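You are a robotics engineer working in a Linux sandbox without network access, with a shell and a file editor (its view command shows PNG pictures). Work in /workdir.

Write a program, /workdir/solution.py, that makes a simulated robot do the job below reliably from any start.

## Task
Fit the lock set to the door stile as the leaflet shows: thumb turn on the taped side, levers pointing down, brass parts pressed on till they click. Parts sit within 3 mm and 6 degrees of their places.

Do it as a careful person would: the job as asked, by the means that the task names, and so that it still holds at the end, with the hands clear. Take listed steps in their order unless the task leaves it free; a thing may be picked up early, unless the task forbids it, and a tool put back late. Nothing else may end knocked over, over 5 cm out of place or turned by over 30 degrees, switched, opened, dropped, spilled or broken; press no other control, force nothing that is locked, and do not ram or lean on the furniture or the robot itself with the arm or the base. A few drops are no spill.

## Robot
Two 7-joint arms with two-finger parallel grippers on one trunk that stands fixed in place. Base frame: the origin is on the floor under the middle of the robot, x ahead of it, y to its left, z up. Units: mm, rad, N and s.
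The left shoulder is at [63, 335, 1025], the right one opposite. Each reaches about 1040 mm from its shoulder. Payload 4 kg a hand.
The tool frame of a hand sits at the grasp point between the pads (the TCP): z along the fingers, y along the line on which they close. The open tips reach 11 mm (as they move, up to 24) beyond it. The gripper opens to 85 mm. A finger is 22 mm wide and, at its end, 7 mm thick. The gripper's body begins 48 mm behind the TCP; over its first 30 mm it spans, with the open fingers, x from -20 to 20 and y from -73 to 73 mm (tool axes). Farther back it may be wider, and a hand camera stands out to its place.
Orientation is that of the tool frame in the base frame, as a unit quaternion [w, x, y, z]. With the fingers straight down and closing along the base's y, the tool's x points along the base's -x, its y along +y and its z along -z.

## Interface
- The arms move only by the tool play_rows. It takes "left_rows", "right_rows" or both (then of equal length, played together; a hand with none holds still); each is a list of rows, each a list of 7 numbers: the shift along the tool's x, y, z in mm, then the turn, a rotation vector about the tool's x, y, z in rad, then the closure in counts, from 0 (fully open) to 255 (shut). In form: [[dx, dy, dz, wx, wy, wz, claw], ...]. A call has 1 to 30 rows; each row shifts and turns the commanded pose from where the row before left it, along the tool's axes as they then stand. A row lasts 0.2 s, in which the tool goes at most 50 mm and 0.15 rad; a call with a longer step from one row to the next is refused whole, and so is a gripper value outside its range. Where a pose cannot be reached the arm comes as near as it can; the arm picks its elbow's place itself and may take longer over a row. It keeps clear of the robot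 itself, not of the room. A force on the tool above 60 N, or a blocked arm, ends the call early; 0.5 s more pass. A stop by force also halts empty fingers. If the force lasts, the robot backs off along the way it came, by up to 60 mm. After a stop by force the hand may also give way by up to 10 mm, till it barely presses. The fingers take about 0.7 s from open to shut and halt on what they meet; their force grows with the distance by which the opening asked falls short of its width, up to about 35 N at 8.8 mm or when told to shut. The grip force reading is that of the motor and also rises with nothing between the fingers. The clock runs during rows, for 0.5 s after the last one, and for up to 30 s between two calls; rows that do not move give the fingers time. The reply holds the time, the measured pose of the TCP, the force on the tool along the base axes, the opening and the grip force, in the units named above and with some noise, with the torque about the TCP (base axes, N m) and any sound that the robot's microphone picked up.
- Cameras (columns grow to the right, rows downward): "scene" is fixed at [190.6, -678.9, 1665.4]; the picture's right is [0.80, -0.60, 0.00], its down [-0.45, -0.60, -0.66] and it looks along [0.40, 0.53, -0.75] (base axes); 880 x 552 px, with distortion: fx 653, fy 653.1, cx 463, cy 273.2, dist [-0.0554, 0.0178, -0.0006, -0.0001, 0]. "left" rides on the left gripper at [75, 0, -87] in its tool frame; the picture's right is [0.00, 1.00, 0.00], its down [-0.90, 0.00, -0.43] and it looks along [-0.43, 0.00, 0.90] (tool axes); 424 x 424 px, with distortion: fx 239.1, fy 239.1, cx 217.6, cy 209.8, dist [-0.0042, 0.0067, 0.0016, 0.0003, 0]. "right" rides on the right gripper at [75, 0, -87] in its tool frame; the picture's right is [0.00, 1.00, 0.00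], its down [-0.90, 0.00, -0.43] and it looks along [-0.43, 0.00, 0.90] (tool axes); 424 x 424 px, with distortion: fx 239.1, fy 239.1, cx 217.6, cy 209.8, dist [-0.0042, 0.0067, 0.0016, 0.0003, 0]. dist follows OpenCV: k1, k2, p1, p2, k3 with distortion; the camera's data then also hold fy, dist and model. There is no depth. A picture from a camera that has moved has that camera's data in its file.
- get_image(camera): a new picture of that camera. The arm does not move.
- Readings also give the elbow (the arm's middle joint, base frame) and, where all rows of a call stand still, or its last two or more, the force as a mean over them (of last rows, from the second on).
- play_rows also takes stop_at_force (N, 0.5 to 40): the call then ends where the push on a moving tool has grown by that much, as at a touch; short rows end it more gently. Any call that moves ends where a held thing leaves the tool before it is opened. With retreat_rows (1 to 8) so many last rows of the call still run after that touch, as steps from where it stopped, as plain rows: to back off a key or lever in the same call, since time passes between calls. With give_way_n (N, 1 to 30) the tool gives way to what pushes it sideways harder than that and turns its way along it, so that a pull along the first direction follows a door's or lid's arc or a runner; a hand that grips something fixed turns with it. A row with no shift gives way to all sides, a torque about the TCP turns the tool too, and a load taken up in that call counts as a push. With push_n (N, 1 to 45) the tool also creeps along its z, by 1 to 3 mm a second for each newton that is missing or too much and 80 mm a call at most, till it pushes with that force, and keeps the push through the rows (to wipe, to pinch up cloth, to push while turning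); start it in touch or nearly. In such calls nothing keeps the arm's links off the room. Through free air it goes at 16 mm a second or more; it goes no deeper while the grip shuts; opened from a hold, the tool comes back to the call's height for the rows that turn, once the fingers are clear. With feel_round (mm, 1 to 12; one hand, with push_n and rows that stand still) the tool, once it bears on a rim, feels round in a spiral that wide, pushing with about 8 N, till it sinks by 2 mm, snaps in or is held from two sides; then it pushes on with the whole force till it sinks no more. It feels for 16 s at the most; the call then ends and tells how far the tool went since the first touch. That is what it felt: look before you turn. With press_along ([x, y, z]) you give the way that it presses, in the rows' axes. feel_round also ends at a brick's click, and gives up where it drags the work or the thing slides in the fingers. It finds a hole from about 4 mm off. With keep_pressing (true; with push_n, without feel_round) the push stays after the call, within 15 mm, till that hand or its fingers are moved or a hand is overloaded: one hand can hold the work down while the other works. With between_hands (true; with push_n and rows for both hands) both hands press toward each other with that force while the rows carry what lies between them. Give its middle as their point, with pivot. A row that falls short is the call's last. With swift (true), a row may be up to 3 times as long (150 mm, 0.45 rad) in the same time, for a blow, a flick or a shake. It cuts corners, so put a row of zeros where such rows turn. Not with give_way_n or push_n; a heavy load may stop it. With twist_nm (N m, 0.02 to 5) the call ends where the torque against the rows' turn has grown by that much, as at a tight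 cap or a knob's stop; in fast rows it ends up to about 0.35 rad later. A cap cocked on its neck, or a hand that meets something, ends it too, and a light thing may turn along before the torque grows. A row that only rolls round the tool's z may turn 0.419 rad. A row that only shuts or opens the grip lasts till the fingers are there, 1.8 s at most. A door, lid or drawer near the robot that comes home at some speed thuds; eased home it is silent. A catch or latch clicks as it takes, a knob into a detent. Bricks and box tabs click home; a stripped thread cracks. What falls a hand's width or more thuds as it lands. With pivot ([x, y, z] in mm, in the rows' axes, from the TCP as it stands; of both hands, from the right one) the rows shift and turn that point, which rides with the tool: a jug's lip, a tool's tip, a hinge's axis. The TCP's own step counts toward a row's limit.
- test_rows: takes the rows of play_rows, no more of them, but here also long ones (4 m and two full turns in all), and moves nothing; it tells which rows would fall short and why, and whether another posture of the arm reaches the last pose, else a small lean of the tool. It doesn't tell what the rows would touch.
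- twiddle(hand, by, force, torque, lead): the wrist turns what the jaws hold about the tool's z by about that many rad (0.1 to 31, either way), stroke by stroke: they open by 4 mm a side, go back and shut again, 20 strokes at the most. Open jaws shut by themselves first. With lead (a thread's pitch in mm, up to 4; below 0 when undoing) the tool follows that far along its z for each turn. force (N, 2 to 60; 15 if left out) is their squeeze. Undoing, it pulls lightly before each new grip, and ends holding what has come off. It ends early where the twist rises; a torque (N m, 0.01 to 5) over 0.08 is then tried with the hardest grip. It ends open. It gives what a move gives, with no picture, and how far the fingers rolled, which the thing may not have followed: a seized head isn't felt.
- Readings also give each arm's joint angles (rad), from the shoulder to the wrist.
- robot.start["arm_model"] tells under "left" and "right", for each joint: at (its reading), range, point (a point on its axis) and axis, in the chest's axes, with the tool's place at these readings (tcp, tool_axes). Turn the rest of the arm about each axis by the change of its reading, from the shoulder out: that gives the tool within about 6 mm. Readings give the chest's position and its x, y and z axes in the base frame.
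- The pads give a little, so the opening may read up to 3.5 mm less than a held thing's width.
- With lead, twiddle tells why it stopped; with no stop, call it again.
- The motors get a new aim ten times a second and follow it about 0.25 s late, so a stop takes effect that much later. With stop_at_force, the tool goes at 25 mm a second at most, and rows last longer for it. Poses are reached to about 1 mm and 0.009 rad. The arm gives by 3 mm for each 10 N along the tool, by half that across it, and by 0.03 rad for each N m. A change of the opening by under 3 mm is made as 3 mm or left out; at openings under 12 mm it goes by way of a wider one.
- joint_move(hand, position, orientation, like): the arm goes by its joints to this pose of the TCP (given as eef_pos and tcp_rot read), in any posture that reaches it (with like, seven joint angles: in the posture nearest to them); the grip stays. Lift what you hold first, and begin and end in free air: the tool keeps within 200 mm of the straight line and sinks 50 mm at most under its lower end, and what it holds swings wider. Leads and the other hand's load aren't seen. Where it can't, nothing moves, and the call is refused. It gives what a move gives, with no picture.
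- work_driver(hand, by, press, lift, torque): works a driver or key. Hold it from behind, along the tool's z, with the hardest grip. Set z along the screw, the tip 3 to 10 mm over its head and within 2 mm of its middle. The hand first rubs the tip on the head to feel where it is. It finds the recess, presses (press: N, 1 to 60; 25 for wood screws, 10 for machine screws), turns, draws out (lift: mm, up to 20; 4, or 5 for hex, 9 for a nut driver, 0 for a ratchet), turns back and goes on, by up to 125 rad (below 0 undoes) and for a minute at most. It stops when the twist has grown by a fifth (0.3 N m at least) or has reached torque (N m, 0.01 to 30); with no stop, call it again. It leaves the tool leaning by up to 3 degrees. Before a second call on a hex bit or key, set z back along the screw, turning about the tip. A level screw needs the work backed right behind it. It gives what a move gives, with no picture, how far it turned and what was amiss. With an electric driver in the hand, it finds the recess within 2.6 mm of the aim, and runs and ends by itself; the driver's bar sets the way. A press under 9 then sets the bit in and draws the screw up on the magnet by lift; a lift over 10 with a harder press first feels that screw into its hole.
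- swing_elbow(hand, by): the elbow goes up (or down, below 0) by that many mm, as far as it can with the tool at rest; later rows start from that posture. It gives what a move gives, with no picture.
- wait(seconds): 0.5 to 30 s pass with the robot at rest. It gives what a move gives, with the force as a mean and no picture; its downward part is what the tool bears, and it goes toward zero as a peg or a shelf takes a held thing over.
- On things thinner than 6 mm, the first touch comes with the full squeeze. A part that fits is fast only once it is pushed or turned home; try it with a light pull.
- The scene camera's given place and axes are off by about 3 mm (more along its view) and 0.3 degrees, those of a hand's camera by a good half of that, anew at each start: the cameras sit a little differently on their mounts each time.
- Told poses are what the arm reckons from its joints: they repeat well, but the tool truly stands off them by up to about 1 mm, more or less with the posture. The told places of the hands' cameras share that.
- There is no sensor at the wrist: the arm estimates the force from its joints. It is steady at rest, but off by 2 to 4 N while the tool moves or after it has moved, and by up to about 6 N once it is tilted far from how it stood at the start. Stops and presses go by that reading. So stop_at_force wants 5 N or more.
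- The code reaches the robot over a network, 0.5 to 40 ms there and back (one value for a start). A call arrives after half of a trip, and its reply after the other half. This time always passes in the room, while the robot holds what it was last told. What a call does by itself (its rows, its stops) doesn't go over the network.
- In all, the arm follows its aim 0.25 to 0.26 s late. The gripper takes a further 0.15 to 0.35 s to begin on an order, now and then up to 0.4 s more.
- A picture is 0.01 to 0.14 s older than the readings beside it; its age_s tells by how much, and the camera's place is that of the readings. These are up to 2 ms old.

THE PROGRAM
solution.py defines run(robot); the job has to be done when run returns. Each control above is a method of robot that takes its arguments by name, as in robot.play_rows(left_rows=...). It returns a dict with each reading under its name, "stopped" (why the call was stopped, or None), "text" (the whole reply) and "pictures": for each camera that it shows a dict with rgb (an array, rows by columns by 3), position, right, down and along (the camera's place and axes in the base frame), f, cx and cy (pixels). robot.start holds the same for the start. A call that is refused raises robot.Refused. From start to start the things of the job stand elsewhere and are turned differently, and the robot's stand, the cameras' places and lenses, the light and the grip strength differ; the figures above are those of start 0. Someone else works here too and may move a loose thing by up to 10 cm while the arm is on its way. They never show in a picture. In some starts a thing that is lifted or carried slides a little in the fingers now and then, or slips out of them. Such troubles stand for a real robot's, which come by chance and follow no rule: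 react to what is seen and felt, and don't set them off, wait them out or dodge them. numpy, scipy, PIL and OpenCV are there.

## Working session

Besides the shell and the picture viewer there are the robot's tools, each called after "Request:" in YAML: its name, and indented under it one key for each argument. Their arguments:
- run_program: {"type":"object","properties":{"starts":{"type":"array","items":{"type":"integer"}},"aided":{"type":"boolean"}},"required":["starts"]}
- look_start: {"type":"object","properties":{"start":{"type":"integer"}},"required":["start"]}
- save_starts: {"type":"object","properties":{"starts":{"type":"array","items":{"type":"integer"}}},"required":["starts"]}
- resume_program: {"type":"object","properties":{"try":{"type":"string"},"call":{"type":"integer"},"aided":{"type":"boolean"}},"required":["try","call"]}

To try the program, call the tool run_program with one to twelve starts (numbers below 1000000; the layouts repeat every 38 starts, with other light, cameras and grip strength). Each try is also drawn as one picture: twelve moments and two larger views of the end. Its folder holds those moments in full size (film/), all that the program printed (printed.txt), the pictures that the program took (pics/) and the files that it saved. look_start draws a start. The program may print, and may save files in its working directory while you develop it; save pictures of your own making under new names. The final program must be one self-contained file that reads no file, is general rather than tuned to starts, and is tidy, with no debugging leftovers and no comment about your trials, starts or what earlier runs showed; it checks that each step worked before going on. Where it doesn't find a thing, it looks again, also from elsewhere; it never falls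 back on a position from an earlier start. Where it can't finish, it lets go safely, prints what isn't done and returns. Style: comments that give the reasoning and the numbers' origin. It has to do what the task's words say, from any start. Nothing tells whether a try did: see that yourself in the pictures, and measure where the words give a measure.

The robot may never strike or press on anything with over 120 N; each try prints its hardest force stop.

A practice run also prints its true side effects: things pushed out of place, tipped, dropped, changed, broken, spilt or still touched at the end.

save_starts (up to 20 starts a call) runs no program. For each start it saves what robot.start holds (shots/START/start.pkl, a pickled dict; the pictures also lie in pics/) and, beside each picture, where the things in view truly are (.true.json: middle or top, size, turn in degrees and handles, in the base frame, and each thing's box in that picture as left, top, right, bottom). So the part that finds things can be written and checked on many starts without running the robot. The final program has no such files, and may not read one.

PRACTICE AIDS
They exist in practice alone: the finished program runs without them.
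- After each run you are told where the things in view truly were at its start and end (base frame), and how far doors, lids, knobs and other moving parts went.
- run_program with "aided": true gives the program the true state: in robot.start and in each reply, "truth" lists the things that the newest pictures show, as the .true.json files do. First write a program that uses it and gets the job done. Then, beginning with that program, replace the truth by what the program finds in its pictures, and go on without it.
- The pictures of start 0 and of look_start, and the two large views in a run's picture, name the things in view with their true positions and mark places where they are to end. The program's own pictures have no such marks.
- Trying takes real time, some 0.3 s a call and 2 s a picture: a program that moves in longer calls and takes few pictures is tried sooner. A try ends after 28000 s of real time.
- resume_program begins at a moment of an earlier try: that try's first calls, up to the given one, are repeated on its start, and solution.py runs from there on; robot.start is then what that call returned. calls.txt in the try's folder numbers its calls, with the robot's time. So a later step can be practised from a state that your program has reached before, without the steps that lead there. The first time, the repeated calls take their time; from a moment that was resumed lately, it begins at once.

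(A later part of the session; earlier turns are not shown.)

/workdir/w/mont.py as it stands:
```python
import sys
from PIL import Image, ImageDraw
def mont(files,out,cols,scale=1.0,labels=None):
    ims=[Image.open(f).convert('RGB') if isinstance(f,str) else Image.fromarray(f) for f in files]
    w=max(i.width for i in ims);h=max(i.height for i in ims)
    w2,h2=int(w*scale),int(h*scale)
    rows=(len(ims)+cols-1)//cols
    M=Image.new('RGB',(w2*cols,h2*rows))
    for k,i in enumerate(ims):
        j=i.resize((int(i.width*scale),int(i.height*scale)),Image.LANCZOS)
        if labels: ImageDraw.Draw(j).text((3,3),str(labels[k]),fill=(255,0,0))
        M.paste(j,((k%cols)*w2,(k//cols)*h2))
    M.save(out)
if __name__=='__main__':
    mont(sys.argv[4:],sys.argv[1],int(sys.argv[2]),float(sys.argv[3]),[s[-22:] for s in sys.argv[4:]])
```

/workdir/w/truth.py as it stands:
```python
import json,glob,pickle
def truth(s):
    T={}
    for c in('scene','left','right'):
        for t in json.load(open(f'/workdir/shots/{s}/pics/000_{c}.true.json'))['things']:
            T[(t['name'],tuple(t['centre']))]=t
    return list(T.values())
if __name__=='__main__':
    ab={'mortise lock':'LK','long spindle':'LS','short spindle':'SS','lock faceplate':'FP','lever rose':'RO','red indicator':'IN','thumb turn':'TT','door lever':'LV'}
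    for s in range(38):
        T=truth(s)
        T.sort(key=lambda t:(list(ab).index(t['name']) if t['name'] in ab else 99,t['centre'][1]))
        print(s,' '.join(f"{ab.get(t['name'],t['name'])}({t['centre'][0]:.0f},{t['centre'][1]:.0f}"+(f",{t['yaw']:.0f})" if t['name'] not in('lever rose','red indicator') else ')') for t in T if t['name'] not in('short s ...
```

```bash
cd /workdir && cat src/g_parts.py && sed -n 1,224p src/f_find.py
```

```text
# ---------------------------------------------------------------------------
# The parts: how they lie, how they are held and how they go in.
# Each goes in along the -z of its own frame.
# ---------------------------------------------------------------------------

def fingertips(at, down, axes, width):
    """The pose with these axes at which the fingers, going `down`, reach as far as `at`.

    A leaning finger leads with a corner, so `at` moves toward that: 8 of 11 mm at 30 degrees.
    """
    slope = axes[:, 0] @ down
    aside = 8 * np.clip(slope / 0.5, -1, 1)
    tip = at - down * (11 - abs(aside)) * abs(slope) - aside * axes[:, 0]
    return pose(tip, axes) @ shift(z=-tip_reach(width))


class Grip:
    """The tool's pose T in a part's frame; a `final` grip can put the part in its place.

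    `reach` is its pose at the part on the bench; it differs if the part swings square in the fingers.
    """

    def __init__(self, T, width, cost, final, reach=None):
        self.T, self.width, self.cost, self.final = T, width, cost, final
        self.reach = T if reach is None else reach


def pinches(at, down, across, width, leans=(0, 12, -12, 23, -23, 34, -34, 45, -45), cost=0.0, final=False):
    """Grips that close along `across` and lean about it, with the camera on either side.

    Upright is best; else the camera sees more from the upper side of the leaning hand.
    """
    grips = []
    for lean, flip in itertools.product(leans, (1, -1)):
        axes = (aim((0, 0, 0), down, flip * np.cross(across, down)) @ turn(Y, flip * lean * DEG))[:3, :3]
        extra = 0.012 * abs(lean) + 0.5 * (abs(lean) > 40) + 0.2 * (flip * lean < 0)
        grips.append(Grip(fingertips(np.array(at, float), down, axes, width), width, cost + extra, final))
    return grips


def buttons(at, width=0, closing=(Y, -X)):
    """Ways to set the finger tips down on a part's outer side."""
    return [grip for across in closing for grip in pinches(at, -Z, across, width, (0, 15, -15, 30, -30))]


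class Kind:
    """
    lies, falls: how it is laid out, and how else it may come to lie once it has fallen
    turns: the turns that leave it the same
    entry: how far from its place it is held before it goes in, about 5 mm short of any touch
    short: how far from its place the fingers have to let go
    buttons: how it is pressed home
    clicks: whether it snaps on
    peek: how far aside it is first held, where it would hide the stile from the hand's camera
    least: the lowest score at which a sighting counts
    """

    def __init__(self, name, model, lies, falls=(), grips=(), turns=(np.eye(4),), entry=0.0, short=0.0,
                 buttons=(), clicks=True, peek=0.0, least=0.45):
        self.name, self.model, self.lies, self.falls, self.grips, self.turns = name, model, lies, list(falls), grips, turns
        self.entry, self.short, self.buttons, self.clicks, self.peek, self.least = entry, short, buttons, clicks, peek, least
        self.balls = np.column_stack([spaced(edge_points(model), 40), np.full(40, 3.0)])
        self.mouth = entry - 5 + self.balls[:, 2].min()  # how far from its place its front first touches


class Part:
    def __init__(self, kind):
        self.kind = kind
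        self.at = self.lie = None  # its pose and how it lies, while it is on the bench
        self.arm = self.grip = self.held = None  # `held` is its pose in the tool frame
        self.place = None  # its pose in the stile's frame, once it is in
        self.last = None  # where it was last known to be
        self.disturbed = self.clicked = self.done = False
        self.pressed = False  # whether it has been pushed all the way, with nothing heard to come loose since
        self.misses = 0  # tries to pass it on or put it in since it was gripped, or to push it home since
        self.failures = []  # the arms and grips with which taking it up went wrong
        self.doubted = False  # whether the fingers last shut on nothing, so that it may lie lower than it seemed

    @property
    def spot(self):
        return self.at @ inv(self.lie.T)

    @property
    def lies(self):
        """How it may lie.  From above a rose looks alike either way up, so that is left for the hand to find out."""
        if self.kind.name == "rose":
            return [self.lie or self.kind.lies[0]]
        return self.kind.lies + self.kind.falls * self.disturbed

    def off(self, place):
        """Where the hand has it, in the frame of its place."""
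        return (inv(place) @ self.arm.at @ self.held)[:3, 3]

    def brought(self, place, height):
        """The hand's aim that brings it to a height over its place, by what the arm is measured to lack."""
        return pose((height - self.off(place)[2]) * place[:3, 2]) @ self.arm.aimed


RAIL_TOP = 20.0
UPSIDE_DOWN = turn(X, np.pi)
# Finger tips on the stile's top, 6 mm to either side of the faceplate and between latch and bolt.
ASTRIDE = buttons((-2.5, 0, 1), 36, [Y])


def spindle_kind(name, model, half, thickness, short):
    """Held at its outer end by a hand that leans outward; between the rails the fingers go deep."""
    lying = [aim((0, 0, z + thickness / 2), X, Z) for z in (RAIL_TOP, 0)]
    return Kind(name, model, [Lie(model, lying[0], 2, stand=RAIL_TOP, wood=0.9)], [Lie(model, lying[1], 2, askew=5.0)],
                pinches((-8, 0, half - 2), -X, -Y, thickness, (30, 45), final=True)
                + pinches((1 - thickness / 2, 0, half - 7), -X, -Y, thickness, (20, 30), 0.6, final=True),
                [roll @ flip for roll in rolls(4) for flip in (np.eye(4), UPSIDE_DOWN)],
                entry=HALF_THICK + BOSS_HEIGHT + half + 5, short=short, buttons=buttons((0, 0, half)), clicks=False, least=0.55)


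def tipped(model, radius, rim_height, top_radius, top_height, roll=0.0):
    """A disc with a knob that lies on its side, on the disc's front edge and the knob's end."""
    slant = np.arctan2(radius - top_radius, top_height - rim_height)
    T = turn(Y, np.pi / 2 + slant) @ shift(-radius, 0, -rim_height) @ turn(Z, roll)
    return Lie(model, T, askew=3.0)


def rim_pinches(radius, across):
    """Grips on the rim of a disc that lies face down or on its side."""
    downs = [side * np.cross(across, Z) for side in (1, -1)]
    return (pinches((0, 0, 8), Z, across, 2 * radius, (0, 15, -15))
            + [grip for down in downs for grip in pinches(6 * down + 4 * Z, down, across, 2 * radius)])


def lever_pinches(down):
    """Grips on a lever that lies flat: on its handle, also a little askew as that is round, or on its neck."""
    grips = pinches(NECK * Z - 60 * X + 7.5 * down, down, Z, 18.8) + pinches(20 * Z + 7.5 * down, down, X, 18.8, cost=1.0)
    for askew in (turn(X, a * DEG) for a in (14, -14)):
        grips += pinches(NECK * Z - 70 * X + 3 * apply(askew, down), apply(askew, down), askew[:3, 2], 18.8, cost=1.5)
    return grips


def blade_pinches():
    """Grips on the thumb turn's blade.  In a tight corner the hand comes 20 degrees askew; the
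    blade then rises by 4 mm as it tips square."""
    grips = pinches((0, 0, 21), -Z, Y, 7.6, final=True)
    return grips + [Grip(grip.T, grip.width, grip.cost + 2.5, True, shift(z=32) @ turn(X, a * DEG) @ shift(z=-28) @ grip.T)
                    for grip in grips for a in (20, -20)]


def flat_lock_pinches(down):
    """Grips on a lock that lies on its side: on the ends of its bolt or latch, or on a tip of its forend."""
    return (pinches((38.8, 0, 12.5) + 9 * down, down, X, 32, [0], 2.0)
            + pinches((-38.5, 0, 12.5) + 9 * down, down, X, 22, [0], 2.0)
            + [grip for x in (79, -79) for grip in pinches((x, 0, -1.5) + 9 * down, down, Z, 3, (0, 12, -12), 2.5)])


def make_kinds():
    lever_flat = [shift(z=9.4) @ aim((0, 0, 0), side * Y, X) @ shift(45, 0, -29) for side in (1, -1)]
    lever_propped = shift(45, 0, 3.7) @ turn(Y, -23 * DEG)  # on the socket's rim and the handle's end
    # On its side the lock rests on the forend and the case's bottom edge, 3.6 degrees off level.
    lock_flat = [shift(0, -side * 30, 12) @ turn(X, side * 86.4 * DEG) for side in (1, -1)]
    kinds = [
        Kind("lock", LOCK, [Lie(LOCK, shift(z=89), 2, (0, 180), stand=40, wood=0.45)],
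             [Lie(LOCK, shift(z=81), 2, (0, 180))] + [Lie(LOCK + HUBS, T, askew=6.0) for T in lock_flat],
             pinches((37, 0, 1.5), -Z, Y, 9.6, (15, -15, 25, -25, 35, -35, 45, -45), final=True)
             + flat_lock_pinches(Y) + flat_lock_pinches(-Y),
             entry=90, buttons=buttons((0, 0, 0)), clicks=False, peek=60, least=0.25),
        spindle_kind("long spindle", LONG_SPINDLE, 54, 8, short=5),
        spindle_kind("short spindle", SHORT_SPINDLE, 38, 6, short=14),
        Kind("faceplate", FACEPLATE, [Lie(FACEPLATE, shift(z=RAIL_TOP + 3), 2, (0, 180), stand=RAIL_TOP, wood=0.55)],
             [Lie(FACEPLATE, shift(z=3), 2, (0, 180))],
             pinches((42, 0, -6), -Z, Y, 24, (0, 15, -15, 25, -25), final=True)
             + pinches((0, 0, -6), -Z, Y, 24, (0, 15, -15, 25, -25), 0.4, final=True)
             + pinches((0, 0, -2.5), -Z, Y, 24, (0, 10, -10), 1.0, final=True),
             entry=25, short=8, buttons=buttons((-5, 0, 0)), least=0.5),
        Kind("indicator", INDICATOR, [Lie(INDICATOR, np.eye(4), 0)],
             [Lie(INDICATOR, shift(z=21) @ UPSIDE_DOWN, 0), tipped(INDICATOR, 20.1, 9.2, 11.8, 20.6)],
             pinches((0, 0, 10.4), -Z, Y, 24.2, final=True) + rim_pinches(20.1, Y), rolls(24),
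             entry=20, buttons=buttons((0, 0, 21)), least=0.35),
        Kind("thumb turn", THUMB_TURN, [Lie(THUMB_TURN, np.eye(4), 0, range(0, 180, 30))],
             [tipped(THUMB_TURN, 20.1, 9.2, 3.8, 36.3, np.pi / 2), tipped(THUMB_TURN, 20.1, 9.2, 14.7, 36.3)],
             blade_pinches() + rim_pinches(20.1, X) + rim_pinches(20.1, Y)
             + [grip for roll in rolls(12)[:6] for grip in pinches((0, 0, 1.8), -Z, roll[:3, 0], 40.2)], rolls(2),
             entry=20, buttons=buttons((0, 0, 36.3)), least=0.35),
        Kind("rose", ROSE, [Lie(ROSE, np.eye(4), 0)], [Lie(ROSE, shift(z=10) @ UPSIDE_DOWN, 0)],
             pinches((0, 0, 1.8), -Z, Y, 50.2, final=True) + pinches((0, 0, 8.2), Z, Y, 50.2), rolls(24),
             entry=37, buttons=buttons((0, 0, 10), 20)),
        # A lever is taken up by its handle and passed to the other hand, which holds it along the neck.
        Kind("lever", LEVER, [Lie(LEVER, T) for T in lever_flat], [Lie(LEVER, lever_propped, askew=6.0)],
             pinches((-3, 0, 21), -Z, Y, 18.8, (0, 15, -15), final=True)
             + [grip for side in (1, -1) for grip in lever_pinches(side * Y)],
             entry=28, buttons=buttons((-2, 0, 57)), least=0.3),
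        Kind("rest", REST, [Lie(REST, np.eye(4), 2)], least=0.25)]
    return {kind.name: kind for kind in kinds}


# ---------------------------------------------------------------------------
# Finding.  Colour tells roughly where a thing may lie, its edges tell exactly.
# ---------------------------------------------------------------------------

def ramp(values, low, high):
    """0 at `low`, 1 at `high`."""
    return np.clip((values - low) / (high - low), 0, 1)


def level_grid(xs, ys, z):
    return np.stack([*np.meshgrid(xs, ys), np.full((len(ys), len(xs)), float(z))], -1)


def spaced(points, count):
    """Some of the points, each as far as can be from those before it."""
    chosen, far = [], -np.linalg.norm(points - points.mean(0), axis=1)
    for _ in range(count):
        chosen.append(points[far.argmax()])
        away = np.linalg.norm(points - chosen[-1], axis=1)
        far = away if len(chosen) == 1 else np.minimum(far, away)
    return np.array(chosen)


def edge_points(model):
    return np.vstack([points for solid in model for points, _ in solid.edges(1e3 * (X + Y + Z), 3.0)])


def tints(rgb):
    """Warmth (red over blue) and yellowness (green over both); shade hardly changes them."""
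    red, green, blue = np.moveaxis(np.log(rgb + 10), -1, 0)
    blue = np.where(rgb[..., 2] > 248, np.maximum(blue, 2 * green - red), blue)  # glare cuts blue off first
    return np.stack([red - blue, 2 * green - red - blue], -1)


def on_bench(stile, points, margin):
    """Which points lie over the bench, at least `margin` from its edges."""
    level = apply(inv(stile), points)[..., :2]
    return np.all((level > BENCH.low[:2] + margin) & (level < BENCH.high[:2] - margin), axis=-1)


class Chart:
    """A view laid flat on the bench, with what its colours say.

    Against the blue bench, steel has a warmth of 0.15 to 0.3, the more the bluer the bench comes
    out, and wood at least 0.2 above that.  Yellowness is 0 for steel, 0.07 for wood, up to 0.5 for
    brass and under -0.15 for red.  The maps hold 1 for yes, -1 for no and 0 where the bench isn't seen.
    """

    CELL = 2.0

    def __init__(self, view, stile, screens):
        self.view, self.screens = view, screens
        self.corner = stile[:2, 3] - (500, 800)
        points = level_grid(*(self.corner[i] + np.arange(0, size, self.CELL) for i, size in enumerate((1100, 1600))), BENCH_Z)
        self.seen = on_bench(stile, points, 5)
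        self.seen[self.seen] = view.sees(points[self.seen], screens)
        tint = tints(view.colours(view.project(points)))
        shown = tint[self.seen] if self.seen.any() else np.zeros((1, 2))
        bench = np.median(shown[shown[:, 0] <= np.percentile(shown[:, 0], 10) + 0.06], axis=0)
        warmth, yellow = np.moveaxis(tint - bench, -1, 0)
        steel = np.clip(0.11 - 0.5 * bench[0], 0.15, 0.3)
        thing = ramp(warmth, 0.32 * steel, 0.7 * steel)
        wood = ramp(warmth - steel, 0.12, 0.25) * ramp(np.abs(yellow - 0.09 * warmth), 0.2, 0.1)
        shares = {"thing": thing, "metal": thing * (1 - wood), "red": ramp(yellow, -0.05, -0.15)}
        self.maps = {name: ((2 * share - 1) * self.seen).astype(np.float32) for name, share in shares.items()}
        # Places to search: every 3 mm, as a spindle is 6 mm wide.
        places = level_grid(*(self.corner[i] + np.arange(0, size, 3.0) for i, size in enumerate((1100, 1600))), BENCH_Z)
        self.places = places[on_bench(stile, places, 0)]

    def read(self, name, points):
        eye = self.view.eye
        stretch = (eye[2] - BENCH_Z) / np.maximum(eye[2] - points[..., 2:], 1)
        cells = np.rint((eye[:2] + (points[..., :2] - eye[:2]) * stretch - self.corner) / self.CELL).astype(int)
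        rows, columns = self.seen.shape
        return self.maps[name][np.clip(cells[..., 1], 0, rows - 1), np.clip(cells[..., 0], 0, columns - 1)]


class Lie:
    """One way for a model to lie: its pose T over a spot on the bench, and probes in and round it.

    Its outline from above repeats `repeats` times in a turn (0: it is round); `twins` are the
    turns (degrees) among which its edges then decide.  `stand` is the height of the wooden thing
    that bears it, if any, and `wood` the share of its surround which that fills; `askew` is by how
    many mm and degrees something may prop it up.
    """

    def __init__(self, model, T, repeats=1, twins=(0,), stand=0.0, wood=0.0, askew=0.1):
        self.model, self.T, self.twins = posed(model, T), T, twins
        self.stand, self.wood, self.askew = stand, wood, askew
        self.colour = "metal" if stand else "thing"
        corners = edge_points(self.model)
        low, high = corners.min(0) - 12, corners.max(0) + 12
        points = level_grid(np.arange(low[0], high[0]), np.arange(low[1], high[1]), 0)
        overhead = 1e6 * Z
        covered = hidden(self.model, np.eye(4), overhead, points - Z)
        for z in np.arange(max(low[2], 0), high[2], 3.0):
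            points[hidden(self.model, np.eye(4), overhead, points * (1, 1, 0) + z * Z), 2] = z
        inward = ndimage.distance_transform_edt(covered)
        outward, nearest = ndimage.distance_transform_edt(~covered, return_indices=True)
        points[..., 2] = points[..., 2][tuple(nearest)]
        self.inner = spaced(points[(inward >= 3) & (inward <= 5)], 40)
        # Brass throws a coloured halo on the bench, so the outer probes keep well off it.
        self.outer = spaced(points[np.abs(outward - (7 if stand else 10)) <= 1], 40)
        # Neighbouring turns differ by 5 mm at the far end.
        step = 5 / np.linalg.norm(self.inner[:, :2], axis=1).max()
        self.yaws = np.arange(0, 2 * np.pi / repeats, step) if repeats else [0.0]
        self.slide = max(8, 0.2 * np.ptp(corners[:, 0]))  # a long thing's place is least sure along it

    def likeness(self, chart, places, yaw):
        """-1 to 1 for each place: the colour is found within the outline and not round it.

        Up to a third of the probes may be out of sight without loss.
        """
        inner, outer = (chart.read(self.colour, places[:, None] + apply(turn(Z, yaw), probes))
                        for probes in (self.inner, self.outer))
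        inner, outer = (values.mean(1) / np.maximum((values != 0).mean(1), 2 / 3) for values in (inner, outer))
        return (inner - outer) / 2

    def guesses(self, chart, count):
        """The likeliest spots (poses on the bench)."""
        places = chart.places
        scores, yaws = np.zeros(len(places)), np.zeros(len(places))
        for yaw in self.yaws:
            probes = apply(turn(Z, yaw), self.inner[:4])
            keep = np.flatnonzero(chart.read(self.colour, places + probes[0]) > 0.3)
            keep = keep[chart.read(self.colour, places[keep, None] + probes).mean(1) > 0.2]
            score = self.likeness(chart, places[keep], yaw)
            better = score > scores[keep]
            scores[keep[better]], yaws[keep[better]] = score[better], yaw
        for _ in range(count):
            best = scores.argmax()
            if scores[best] < 0.35:
                return
            yield pose(places[best]) @ turn(Z, yaws[best])
            scores[np.linalg.norm(places - places[best], axis=1) < 25] = 0

    def centred(self, chart, spot):
        """The middle of the nearby spots that fit the colours best; highlights don't mislead this."""
        places = spot[:3, 3] + spread(self.slide, 8, 0, 1.0)[:, :3, 3] @ spot[:3, :3].T
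        yaws = yaw_of(spot) + (self.yaws[1] * np.linspace(-1.5, 1.5, 7) if len(self.yaws) > 1 else np.zeros(1))
        scores = np.array([self.likeness(chart, places, yaw) for yaw in yaws])
        weights = np.exp((scores - scores.max()) / 0.03)
        place = np.average(places, 0, weights.sum(0))
        return pose((*place[:2], BENCH_Z)) @ turn(Z, np.average(yaws, 0, weights.sum(1)))

    def measure(self, chart, spot, twins):
        """Refine a spot; returns it with a score from 0 to 1, for edges and colour."""
        spot, found = self.centred(chart, spot), []
        step = 10 * DEG if len(self.yaws) == 1 else 1 * DEG
        changes = spread(2, 2, 0, 1.0, [turn(Z, a * step) for a in (0, -1, 1)])
        for twin in twins:
            T = scan(self.model, spot @ turn(Z, twin * DEG), [chart.view], changes, chart.screens)
            # One view tells height and tilt poorly, so they are left free only if it doesn't fit as it is.
            for askew in sorted({0.1, self.askew}):
                slack = (2, 2, max(askew, 0.7), askew, askew, 5)
                found.append(fit(self.model, T, [chart.view], slack, max(askew, 3.0), chart.screens))
                if found[-1][1] > 0.78:
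                    break
        spot, share = max(found, key=lambda item: item[1])
        return spot, share * self.likeness(chart, spot[None, :3, 3], yaw_of(spot))[0]

    def odds(self, chart, spot):
        """A weight that decides between like lies on and off a stand, by the wood seen round the spot."""
        probes = apply(spot, self.outer * (1, 1, 0) + self.stand * Z)
        wood = np.mean(chart.read("thing", probes) - chart.read("metal", probes)) / 2
        return 0.6 + min(0.6 * wood / self.wood, 0.6) if self.stand else 1.0

    def shown(self, chart, spot):
        """The share of the thing that the chart would show at a spot."""
        return np.mean(chart.read("thing", apply(spot, self.inner)) != 0)


def stile_guesses(view):
    """Places where the level of the stile's top shows a dark slot between two light wooden rims."""
    points = level_grid(np.arange(200, 1100, 2.0), np.arange(-600, 600, 2.0), STILE_TOP)
    rgb = view.colours(view.project(points))
    light = np.log(rgb[..., 0] + 20)
    rim = cv2.blur(light, (100, 3))
    merit = np.minimum(np.roll(rim, 8, 0), np.roll(rim, -8, 0)) - cv2.blur(light, (50, 4))
    merit *= cv2.blur(view.sees(points).astype(np.float32), (100, 20)) > 0.5
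    merit *= cv2.blur(tints(rgb)[..., 0], (100, 20)) > 0.03
    for _ in range(2):
        i, j = np.unravel_index(merit.argmax(), merit.shape)
        merit[max(i - 15, 0):i + 15, max(j - 40, 0):j + 40] = 0
        yield pose(points[i, j])


def find_stile(views):
    """The stile's pose and the share of its outline that lies on edges."""
    changes = spread(24, 6, 0, 2, [turn(Z, a * DEG) for a in (0, -2, 2, -4, 4)])
    return max((fit(STILE, scan(STILE, T, [view], changes), views, (3, 3, 0.3, 0.05, 0.05, 3), reach=4)
                for view in views for T in stile_guesses(view)), key=lambda found: found[1])


def taped_side(views, stile):
    """The face (1: left, -1: right) from which the blue tape laps onto the top; wood is warmer by 0.5 or more."""
    probes = apply(stile, [level_grid((-116, -111, -106), side * np.array([10, 13, 16]), 0).reshape(-1, 3) for side in (1, -1)])
    for view in views:
        left, right = np.median(tints(view.colours(view.project(probes)))[..., 0], axis=1)
        if view.sees(probes).all() and abs(left - right) > 0.25:
            return 1 if left < right else -1
    raise Trouble("the tape wasn't found")


def find_leaflet(charts, stile):
    """The leaflet's pose, or None: paper lies just within its lower and side edges, bench just outside."""
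    along, up = np.linspace(-200, 200, 17), np.linspace(20, 200, 6)
    inner = apply(SHEET_FRAME, [(0, y, 12) for y in along] + [(0, s * 200, z) for s in (1, -1) for z in up])
    outer = apply(SHEET_FRAME, [(0, y, -12) for y in along] + [(0, s * 226, z) for s in (1, -1) for z in up])
    places = apply(stile, level_grid(np.arange(0, 400, 8), np.arange(-520, 520, 8), -180).reshape(-1, 3))
    best = 0.6, None
    for yaw in np.arange(-30, 31, 3) * DEG:
        score = 0
        for chart in charts:
            paper, bench = (chart.read("thing", places[:, None] + apply(turn(Z, yaw), probes)) for probes in (inner, outer))
            score += ((paper > 0.5) & (bench < -0.5)).mean(1) - 0.5 * (paper < -0.5).mean(1)
        best = max(best, (score.max(), pose(places[score.argmax()]) @ turn(Z, yaw)), key=lambda item: item[0])
    if best[1] is None:
        return None
    views, screens = [chart.view for chart in charts], charts[0].screens
    T = scan(LEAFLET, best[1], views, spread(12, 12, 0, 2, [turn(Z, a * DEG) for a in (0, -1, 1, -2, 2)]), screens)
    return fit(LEAFLET, T, views, (4, 4, 0.5, 0.1, 1, 1), 3.0, screens)[0]
```

```bash
cd /workdir && cat w/log.py; cat w/build.sh; sed -n 1,60p w/mock.py; ls w
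```

```text
# ======== development logging (never part of the final program) ========
import time as _time, pickle as _pickle, traceback as _tb, builtins as _b
np.set_printoptions(precision=1, suppress=True, linewidth=200)
_LOG = open("log.txt", "w"); _S = {"n": 0, "depth": 0, "rig": None, "pics": [], "job": None}
def L(*a):
    r = _S["rig"]
    _b.print("%4d %5.0f %s" % (_S["n"], r.reading["time"] if r else 0, " " * _S["depth"]) + " ".join(str(x) for x in a), file=_LOG, flush=True)
def print(*a):
    L("PRINT", *a); _b.print("[%d]" % _S["n"], *a)
def _d(D): return "%s %s" % (D[:3, 3], rotvec(D) / DEG)
def _wrap(cls, name, before=None, after=None):
    f = getattr(cls, name)
    def g(*a, **k):
        if before: L(name, before(*a, **k))
        _S["depth"] += 1
        try: r = f(*a, **k)
        finally: _S["depth"] -= 1
        if after: L(name, "->", after(r, *a, **k))
        return r
    setattr(cls, name, g)
_order = Rig.order
def _order2(self, arm, control, **a):
    _S["rig"] = self; _S["n"] += 1
    try: return _order(self, arm, control, **a)
    except self.robot.Refused as e: _S["n"] -= 1; L("REFUSED", str(e)[:40], arm.name, np.round(arm.joints,2).tolist(), np.round(a.get("like", 0),2).tolist(), np.round(arm.other.joints,2).tolist()); raise
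    finally:
        r = self.reading
        if r.get("truth"): _S["truth"] = r["truth"]
        if r.get("heard") or (r.get("stopped") and "as was asked" not in r["stopped"]): L("#", arm.name, control, r.get("heard"), r.get("stopped"))
        if "feel_round" in a: L("#", [l for l in r["text"].split("\n") if not l.startswith(("left_", "right_", "chest", "time", "stops so"))])
Rig.order = _order2
_picture = Rig.picture
def _picture2(self, c):
    _S["rig"] = self; _S["n"] += 1; r = self.robot.get_image(camera=c); _S["truth"] = r.get("truth"); return r["pictures"][c]
Rig.picture = _picture2
_view = Arm.view
def _view2(self, p):
    v = _view(self, p); job = _S["job"]; v.n = len(_S["pics"])
    _S["pics"].append(dict(n=_S["n"], arm=self.name, frame=v.frame, tool=v.screens[0][1], width=self.width, stile=job.bench.stile, truth=_S.get("truth"),
        parts=[(q.kind.name, q.at, q.held if q.arm is self else None, q.place) for q in job.bench.parts]))
    _pickle.dump(_S["pics"], open("views.pkl", "wb")); return v
Arm.view = _view2
def _truth(part):
    t = [q for q in (_S.get("truth") or []) if isinstance(q, dict) and q.get("name", "").endswith(part.kind.name)]
    return [(q["centre"], q["yaw"], q["tilt"]) for q in t]
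def _grip(p): return "%s w%.0f #%d" % (p.arm.name, p.grip.width, p.kind.grips.index(p.grip)) if p.arm else "-"
_wrap(Job, "do", lambda s, st: "======== " + st.title + " cpu %.0f" % _time.process_time())
_wrap(Bench, "survey", None, lambda r, s: "%s leaflet %s " % (_d(s.stile), None if s.leaflet is None else s.leaflet[:2, 3]) + " ".join("%s%s" % (p.kind.name, None if p.at is None else p.spot[:2, 3]) for p in s.parts))
_wrap(Bench, "find", lambda s, p: p.last, lambda r, s, p: (p.spot[:2, 3], (p.kind.lies + p.kind.falls).index(p.lie), _truth(p)))
_wrap(Bench, "refresh", None, lambda r, s, v, p, anew: ("pic%d" % v.n, None if p.at is None else (p.spot[:3, 3], round(yaw_of(p.spot) / DEG)), _truth(p)))
_wrap(Bench, "gauge", None, lambda r, s, p, v: (len(v), p.at[:3, 3], round(np.arcsin(p.at[2, 2]) / DEG, 1), _truth(p)))
_sighting = Bench.sighting
def _sighting2(self, kind, lie, chart, spot, twins):
    r = _sighting(self, kind, lie, chart, spot, twins)
    if r[1] > 0.2 or _S["depth"] > 2: L("sight", kind.name, (kind.lies + kind.falls + [lie]).index(lie), r[0][:2, 3], "%.2f" % r[1])
    return r
Bench.sighting = _sighting2
_wrap(Planner, "pick", None, lambda r, s, at: r and "%.1f %s #%d z%s" % (r[0], r[1].name, s.kind.grips.index(r[2]), r[3][:3, 2]))
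_wrap(Job, "pick", lambda s, p, pl: "", lambda r, s, p, pl: _grip(p))
_wrap(Job, "grasp", None, lambda r, s, p, arm, g, at: "width %.1f F%s off %s" % (arm.width, arm.force, _d(p.held @ g.T)))
_C={'lock':(0,0,-30),'faceplate':(0,0,-1.5),'long spindle':(0,0,0),'short spindle':(0,0,0),'indicator':(0,0,10.5),'thumb turn':(0,0,18.2),'rose':(0,0,5),'lever':(-45,0,29)}
_S["cases"]=[]
def _case(**k): _S["cases"].append(k); _pickle.dump(_S["cases"], open("cases.pkl", "wb"))
def _near(part, p):
    t = _truth(part); return min(t, key=lambda t: np.linalg.norm(t[0] - p)) if t else None
_hp = held_pose
def held_pose(part, view, tool, slack, screens):
    r = _hp(part, view, tool, slack, screens); held = inv(tool) @ r; c = _C[part.kind.name]; t = _near(part, apply(r, c))
    _case(f="held", pic=view.n, kind=part.kind.name, width=part.grip.width, armw=part.arm.width, held=part.held, tool=tool, at=part.arm.at, slack=slack, stile=screens[0][1] if screens else None, truth=t, out=held, nominal=inv(part.grip.T))
    L("held_pose pic%d w%.1f off %s %s" % (view.n, part.arm.width, _d(held @ part.grip.T), _S["fits"]), "" if t is None else "err %s tilt %s/%.0f" % (apply(inv(part.arm.at), t[0]) - apply(held, c), t[2], np.arccos(np.clip(r[2, 2], -1, 1)) / DEG))
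    return r
_so = stands_out
def stands_out(bench, part):
    r = "lost"
    try: r = _so(bench, part); return r
    finally:
        t = _near(part, part.last); n = len(_S["pics"]) - 1
        _case(f="out", pic=n, kind=part.kind.name, place=part.place, truth=t, out=r, hands=[(a.name, a.at, a.width) for a in bench.rig.arms])
        L("stands_out pic%d %s %s %s" % (n, r if r == "lost" else round(r, 1), _S["fits"], t))
_si = stile_in
def stile_in(bench, views, screens=()):
    r = _si(bench, views, screens); L("sight stile pic%d %s %s" % (views[-1].n, _d(r), _S["fits"][-1])); return r
_wrap(Job, "centre_spindle", lambda s, p, pl: _state(p.arm), lambda r, s, p, pl: _state(p.arm))
for _n in ("hand_over", "set_down", "back_up", "secure", "recover"): _wrap(Job, _n, lambda *a: "")
def _ins(s, p, st, goal): _S["goal"] = (s, p, goal); return _grip(p)
_wrap(Job, "insert", _ins)
_lu = Job.line_up
def _lu2(s, p, goal): _S["place"] = _lu(s, p, goal); return _S["place"]
Job.line_up = _lu2
def _state(arm):
    s, p, goal = _S.get("goal") or (None, None, None)
    if p is None or p.arm is not arm or "place" not in _S: return "%s at %s F%s w%.1f" % (arm.name, arm.at[:3, 3], arm.force - arm.idle_force, arm.width)
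    G = _S["place"]
    sp = [(q["name"][0], q["centre"][1]) for q in (_S.get("truth") or []) if isinstance(q, dict) and "spindle" in q["name"] and abs(q["centre"][2] - 863) < 3]
    return "%s F%s w%.1f %s" % (_d(inv(G) @ arm.at @ p.held), (arm.force - arm.idle_force) @ G[:3, :3], arm.width, sp)
_wrap(Arm, "creep", None, lambda r, arm, *a: "%s %s" % (r, _state(arm)))
_wrap(Arm, "push", None, lambda r, arm, way, f: "%s %s" % (f, _state(arm)))
_wrap(Arm, "rub", None, lambda r, arm, way, f, **k: "%s %s %s" % (f, k or "", _state(arm)))
_wrap(Arm, "tare", None, lambda r, arm: "%s %s" % (arm.idle_force, _state(arm)))
_wrap(Arm, "travel", None, lambda r, arm, T, then=(), ask=True: "%s %s q%s" % (arm.name, T[:3, 3].round(), arm.joints))
_fit = fit
def fit(*a, **k):
    r = _fit(*a, **k); _S["fits"] = (_S.get("fits") or [])[-1:] + [round(r[1], 2)]; return r
_init = Job.__init__
def _init2(self, robot): _S["job"] = self; _init(self, robot); _S["rig"] = self.rig
Job.__init__ = _init2
_run = run
def run(robot):
    try: _run(robot)
    except Exception: L(_tb.format_exc()); _b.print(_tb.format_exc()[-600:])
    L("END", [(q["name"], q["centre"]) for q in _S.get("truth") or []])
    _b.print("time", _S["rig"].reading["time"], "calls", _S["n"], "cpu %.0f" % _time.process_time())
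#!/bin/bash
# build.sh [experiment.py]: concatenates the sources, plus an experiment that overrides run()
cd /workdir; cat src/[a-z]_*.py "$@" > solution.py; python3 -m py_compile solution.py
# kinematic mock: whole job without vision, to catch planning errors
import p1, dev, sys, time
from dev import *
class Mock(Fake):
    def bind(s,job): s.job=job; s.rig=job.rig; s.cmd={a.name:a.at for a in s.rig.arms}; s.t=0; s.n=0; s.low=1e9; s.want=None; s.stat={}
    def out(s,heard=None): r=s.rig.reading; r['stopped']=None; r['heard']=heard; r['time']=s.t; s.n+=1; return r
    def put(s,arm,q):
        a=arm.aimed; setj(arm,q); arm.aimed=a
    def play_rows(s,left_rows=None,right_rows=None,**o):
        arm=s.rig.arms[0 if left_rows else 1]; rows=left_rows or right_rows
        for r in rows:
            assert np.linalg.norm(r[:3])<=50 and np.linalg.norm(r[3:6])<=.15
            s.cmd[arm.name]=T=s.cmd[arm.name]@shift(*r[:3])@turn(r[3:6])
            q,ok=arm.follow(arm.joints[None],T)
            if not ok[0]: print('   !! row falls short',arm.name,T[:3,3],q[0])
            s.put(arm,q[0]); s.t+=.2
            if len(arm.load) and np.linalg.norm(r[:3])>1:
                k=[p.kind.name for p in s.job.bench.parts if p.arm is arm][0][:2]; z=s.stat.setdefault(k,[0,0,0]); z[1]+=.2; z[2]+=.2*s.rig.room.risk(T[:3,3])
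        s.t+=.5; w=85*(1-rows[-1][6]/255)
        if rows[-1][6]==255: w=s.want.get(arm.name,0) if s.want else 0
        s.rig.reading[arm.name+'_gripper_width']=w
        return s.out('snap' if o.get('stop_at_force',0)>19 else None)
    def joint_move(s,hand,position,orientation,like):
        arm=s.rig.arms[hand=='right']
        if len(arm.load):
            P=arm.chain(np.linspace(arm.joints,like,12))[2][:,:3,3]; k=[p.kind.name for p in s.job.bench.parts if p.arm is arm][0][:2]; dt=3*np.abs(arm.joints-like).max()
            r=s.stat.setdefault(k,[0,0,0]); r[0]=max(r[0],P[:,2].max()-740); r[1]+=dt; r[2]+=dt*s.rig.room.risk(P).mean()
            if os.environ.get('H') and s.rig.room.risk(P).mean()*dt>3: print('  ',k,hand,arm.joints.round(1),'->',np.round(like,1),(P[0]-s.job.bench.stile[:3,3]).round(),(P[-1]-s.job.bench.stile[:3,3]).round(),'top %.0f risk %.0f'%(P[:,2].max()-920,s.rig.room.risk(P).mean()*dt))
        pass; s.t+=3*np.abs(arm.joints-like).max()+.5; s.put(arm,np.array(like)); s.cmd[hand]=qpose(position,orientation); return s.out()
    def get_image(s,camera):
        arm=s.rig.arms[camera=='right']; C=arm.at@MOUNT; p=dict(s.start0['pictures'][camera]); p.update(position=C[:3,3],right=C[:3,0],along=C[:3,2]); return {'pictures':{camera:p}}
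dev.fit=lambda m,T,*a,**k:(T,.6); dev.scan=lambda m,T,*a,**k:T
dev.is_brass=lambda *a:True
Bench.refresh=lambda *a,**k:None
_g=Job.grasp
def g(s,part,arm,grip,at): s.rig.robot.want[arm.name]=grip.width; _g(s,part,arm,grip,at)
Job.grasp=g
_l=Job.let_go
def l(s,arm,w): s.rig.robot.want[arm.name]=0; _l(s,arm,w)
Job.let_go=l
_w=dev.watch
def w(bench,arm,part,at,merit,tools):
    _w(bench,arm,part,at,merit,tools); e=(arm.at@arm.mount)[:3,3]; m=apply(at,part.kind.balls[:,:3]).mean(0)
    if os.environ.get('V') or merit(unit(e-m))<.6: print('   watch',arm.name,part.kind.name,'held' if part.arm else 'fitted','merit %.2f'%merit(unit(e-m)),unit(e-m))
dev.watch=w
p1.Fake=Mock
for st in map(int,sys.argv[1:]):
    t=time.time(); job=p1.layout(st); r=job.rig.robot; r.start0=dict(r.start); r.bind(job); r.want={}
    for a in job.rig.arms: r.put(a,a.joints); a.aimed=a.haven=a.at; r.cmd[a.name]=a.at
    job.bench.taped = -1; job.share_out()
    try:
        while job.next_step():
            s=job.next_step()
            if job.parts[s].at is None: job.bench.fix(job.parts[s],s.place); job.parts[s].done=True; continue
            job.do(s)
        for a in job.rig.arms: a.park()
    except Trouble as e: print('STOP',e)
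    print(st,'sim %.0f cpu %.0f'%(r.t,time.time()-t),' '.join('%s:%.0f/%.0f/%.0f'%(k,*v) for k,v in r.stat.items()),flush=True)
base.py
br.py
build.sh
cal1.py
cal2.py
dev.py
e1.py
e10.py
e11.py
e2.py
e20.py
e21.py
e22.py
e3.py
e4.py
e4b.py
e5.py
e6.py
e7.py
e8.py
e9.py
ed.py
f.sh
f1.py
f2.py
f3.py
f4.py
f5.py
f6.py
f7.py
f8.py
f9.py
fl.py
fp.py
fp2.py
fs.py
g1.py
g2.py
ga.py
h1.py
l.png
l1.txt
lev.py
log.py
lv.py
m.png
m1.txt
m2.png
m2.py
mkvar.py
mock.py
mont.py
moved.py
nv.py
o1.txt
o2.txt
p1.py
p1a.txt
p1b.txt
p2.py
pm.py
rel.py
rf.py
slack.py
slips.py
so1.py
solution_059.py
solution_keep.py
sp.py
src_ctx4
st.py
st1.py
st2.py
st3.py
stiles.pkl
stiles.py
stilexy.pkl
sv.py
sv1.py
sv2.py
t.py
t1.py
t2.py
t3.py
t3a.txt
t3b.txt
t4.py
tape.py
tape2.py
truth.py
unused.py
v1.py
var.py
vt.py
wall.py
x0.py
x1.py
x2.py
xbase.py
xh.py
zr.py
zz.py
```

```bash
cd /workdir/w && cat dev.py | head -50; cat slips.py; sed -n 1,50p p1.py
```

```text
import sys,glob,json,pickle,os
sys.path.insert(0,'/workdir/w')
for _f in sorted(glob.glob('/workdir/src/[a-y]_*.py')): exec(compile(open(_f).read(),_f,'exec'))
from mont import mont
from vt import loadpic,save,grid
def qpose(p,q): return pose(p,Rotation.from_quat([q[1],q[2],q[3],q[0]]).as_matrix())
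def overlay(view,items,S=3,crop=None,gamma=1.0,screens=()):
    im=cv2.resize(np.clip(view.rgb,0,255),None,fx=S,fy=S,interpolation=cv2.INTER_CUBIC)
    im=(255*(np.clip(im,0,255)/255)**gamma).astype(np.uint8); allp=[]
    for model,T in items:
        tr=Trace(view,model,T,3,screens)
        if not tr.count: continue
        m,w,_=tr.match(T,0.8); allp.append(tr.pixels)
        for u,ww in zip(tr.pixels,w):
            cv2.circle(im,tuple(np.round(((u+.5)*S-.5)*16).astype(int)),14,(0,255,0) if ww>0.4 else (255,0,0),-1,cv2.LINE_AA,4)
    if crop is not None and allp:
        p=np.vstack(allp); lo=np.maximum(p.min(0)-crop,0)*S; hi=(p.max(0)+crop)*S
        im=im[int(lo[1]):int(hi[1]),int(lo[0]):int(hi[0])]
    return np.ascontiguousarray(im)
def fitshape(build,p0,obs,slack,iters=(4,3,2,1.3,1,0.8,0.8),psig=3.0):
    """obs: list of [T,[views]]; fits shape params shared and poses"""
    p=np.array(p0,float); starts=[o[0].copy() for o in obs]
    st=1/np.maximum(np.multiply(slack,[1,1,1,DEG,DEG,DEG]),1e-6)**2
    for w in iters:
      for rep in range(2):
        n=len(p); H=np.eye(n)/psig**2; g=(np.array(p0)-p)/psig**2; blocks=[]
        for o,s0 in zip(obs,starts):
            T=o[0]; off=inv(s0)@T
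            A=np.diag(st); b=-st*np.r_[off[:3,3],rotvec(off)]; C=np.zeros((6,n))
            for v in o[1]:
                tr=Trace(v,build(p),T,np.ceil(2*w+1))
                if not tr.count: continue
                miss,wt,sl=tr.match(T,w); sl=sl@T[:3,:3]; J=np.hstack([sl,np.cross(tr.local,sl)]); wt=wt/(1.5*w)**2
                eye=apply(inv(T),v.eye); step=3.0*np.linalg.norm(eye)/v.focal[0]
                P0=np.vstack([e[0] for s in build(p) if s.drawn for e in s.edges(eye,step)])
                from scipy.spatial import cKDTree
                idx=cKDTree(P0).query(tr.local)[1]; Jp=np.zeros((tr.count,n))
                for k in range(n):
                    for eps in (1e-4,-1e-4):
                        q=p.copy(); q[k]+=eps
                        P1=np.vstack([e[0] for s in build(q) if s.drawn for e in s.edges(eye,step)])
                        if len(P1)==len(P0): Jp[:,k]=(((P1-P0)[idx]/eps)*sl).sum(1); break
                A+=J.T@(wt[:,None]*J); b+=J.T@(wt*miss); C+=J.T@(wt[:,None]*Jp); H+=Jp.T@(wt[:,None]*Jp); g+=Jp.T@(wt*miss)
            Ai=np.linalg.inv(A); H-=C.T@Ai@C; g-=C.T@Ai@b; blocks.append((Ai,b,C))
        dp=np.linalg.solve(H,g); p+=dp
        for o,(Ai,b,C) in zip(obs,blocks):
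            s=Ai@(b-C@dp); o[0]=o[0]@shift(*s[:3])@turn(s[3:])
    return p,np.sqrt(np.diag(np.linalg.inv(H)))
np.set_printoptions(precision=2,suppress=True,linewidth=160)
def calib(pic):
import glob,re,sys
import numpy as np
def vec(s): return np.array([float(x) for x in re.findall(r'-?\d+\.?\d*(?:e-?\d+)?',s)])
rows=[]
for f in sorted(glob.glob('/workdir/runs/0*_start*/log.txt')):
    run=f.split('/')[-2]; L=open(f).read().split('\n'); stile=None; phase=None
    for i,l in enumerate(L):
        m=re.search(r'survey -> (\[[^\]]*\])',l)
        if m: stile=vec(m.group(1))
        m=re.match(r'\s*\d+\s+\d+\s+(pick|hand_over|insert|set_down)\b(?! ->)',l)
        if m: phase=m.group(1)
        m=re.search(r'PRINT (.*): it slipped',l)
        if m and stile is not None:
            ctl=next((re.search(r'(joint_move|play_rows)',x).group(1) for x in L[i-1:i-4:-1] if 'left the tool' in x),'?')
            a=next((x for x in L[i:i+12] if re.search(r' find \[',x)),None)
            b=next((x for x in L[i:] if re.search(r' find -> ',x) or 'Stopped' in x),'')
            if a is None: continue
            p=vec(a.split('find')[1]); q=vec(re.search(r'array\((\[[^\]]*\])',b).group(1)) if 'array' in b else None
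            rows.append((m.group(1).replace('left ','').replace('right ',''),run,phase,ctl,(p-[*stile[:2],740]).round(),None if q is None else (q-p[:2]).round()))
for r in sorted(rows,key=lambda r:(r[0],r[4][2])):
    if len(sys.argv)<2 or r[0] in sys.argv[1:]: print(r[0],r[1].replace('_start',':'),r[2],r[3][:5],r[4].astype(int),None if r[5] is None else (r[5].astype(int).tolist(),int(np.hypot(*r[5]))))
print(len(rows))
# offline planning test on true layouts
from dev import *
import time
STXY=pickle.load(open('/workdir/w/stilexy.pkl','rb'))
def layout(st):
    job=Job(Fake(st)); b=job.bench; tr=truth(st); xy=STXY[st]
    b.stile=shift(xy[0],xy[1],920); b.room.put("fixed",STILE+BRACKETS+WALLS,b.stile)
    b.room.put("bench",[Box((-2000,2000),(-2000,2000),(0,BENCH_Z))],np.eye(4))
    b.room.top = apply(b.stile, (BENCH.low + BENCH.high) / 2)[:2], (BENCH.high - BENCH.low)[:2] / 2
    for a in b.rig.arms: a.told_mount=a.mount=MOUNT
    sv=View(b.rig.reading['pictures']['scene']); b.leaflet=find_leaflet([b.chart(sv)]*2,b.stile)
    if b.leaflet is not None: b.room.put('leaflet',LEAFLET,b.leaflet)
    names={'mortise lock':'lock','lock faceplate':'faceplate','lever rose':'rose','red indicator':'indicator','door lever':'lever'}
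    for t in tr:
        n=names.get(t['name'],t['name']); ps=[p for p in b.all(n) if p.at is None]
        if not ps: continue
        p=ps[0]; c=t['centre']; a=t['yaw']*DEG; spot=shift(c[0],c[1],740)@turn(Z,a+(np.pi/2 if n in('lock','faceplate') else np.pi if n=='lever' else 0))
        b.lay(p,p.kind.lies[0],spot)
    ls=b.all('long spindle')[0]
    if ls.at is not None: b.lay(b.all('rest')[0],b.all('rest')[0].kind.lies[0],ls.spot@turn(Z,np.pi/2))
    return job
if __name__=='__main__':
  for st in map(int,sys.argv[1:]):
    job=layout(st); b=job.bench; out=[]; t0=time.time()
    job.share_out()
    while job.next_step():
        step=job.next_step(); part=job.parts[step]; part.done=True; pl=Planner(b,part,step.place); s=step.title.replace('right ','R').replace('left ','L')[:4]+':'
        if not pl.finals: out.append(s+'NOFINAL'); b.forget(part); b.fix(part,step.place); continue
        if part.at is None: s+='?'; arm,grip=min(pl.finals,key=pl.finals.get)
        else:
            p=pl.pick(part.at)
            if p is None: s+='NOPICK'; arm,grip=min(pl.finals,key=pl.finals.get)
            else:
                c,arm,grip,T=p; s+='%s%.1f'%(arm.name[0],c)
                if c>=RELAY:
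                    b.forget(part)
                    try: lie,spot,T=pl.relay(arm,grip); p=pl.pick(spot@lie.T); c,arm,grip,T=p; s+='>%s%.1f'%(arm.name[0],c)
                    except Trouble: s+='NORELAY'; arm,grip=min(pl.finals,key=pl.finals.get)
                if (arm,grip) not in pl.finals: grip=pl.meeting(arm,grip)[3]; arm=arm.other
        goal=pl.way_in(arm,grip)[1]; b.forget(part)
        try:
            if step.kind in ("indicator","rose"):
                sp=b.all(step.over)[0]; touch_pose(b,sp,sp.place if sp.place[1,2]*arm.other.side>0 else sp.place@UPSIDE_DOWN)
            b.fix(part,goal)
            if part.kind.button: touch_pose(b,part,goal)
        except Trouble as e: s+='!'+str(e); b.fix(part,goal)
        out.append(s)
    print(st,b.stile[:2,3],'' if b.leaflet is not None else 'noleaf',' '.join(out),'t%.0f'%(time.time()-t0),flush=True)
```

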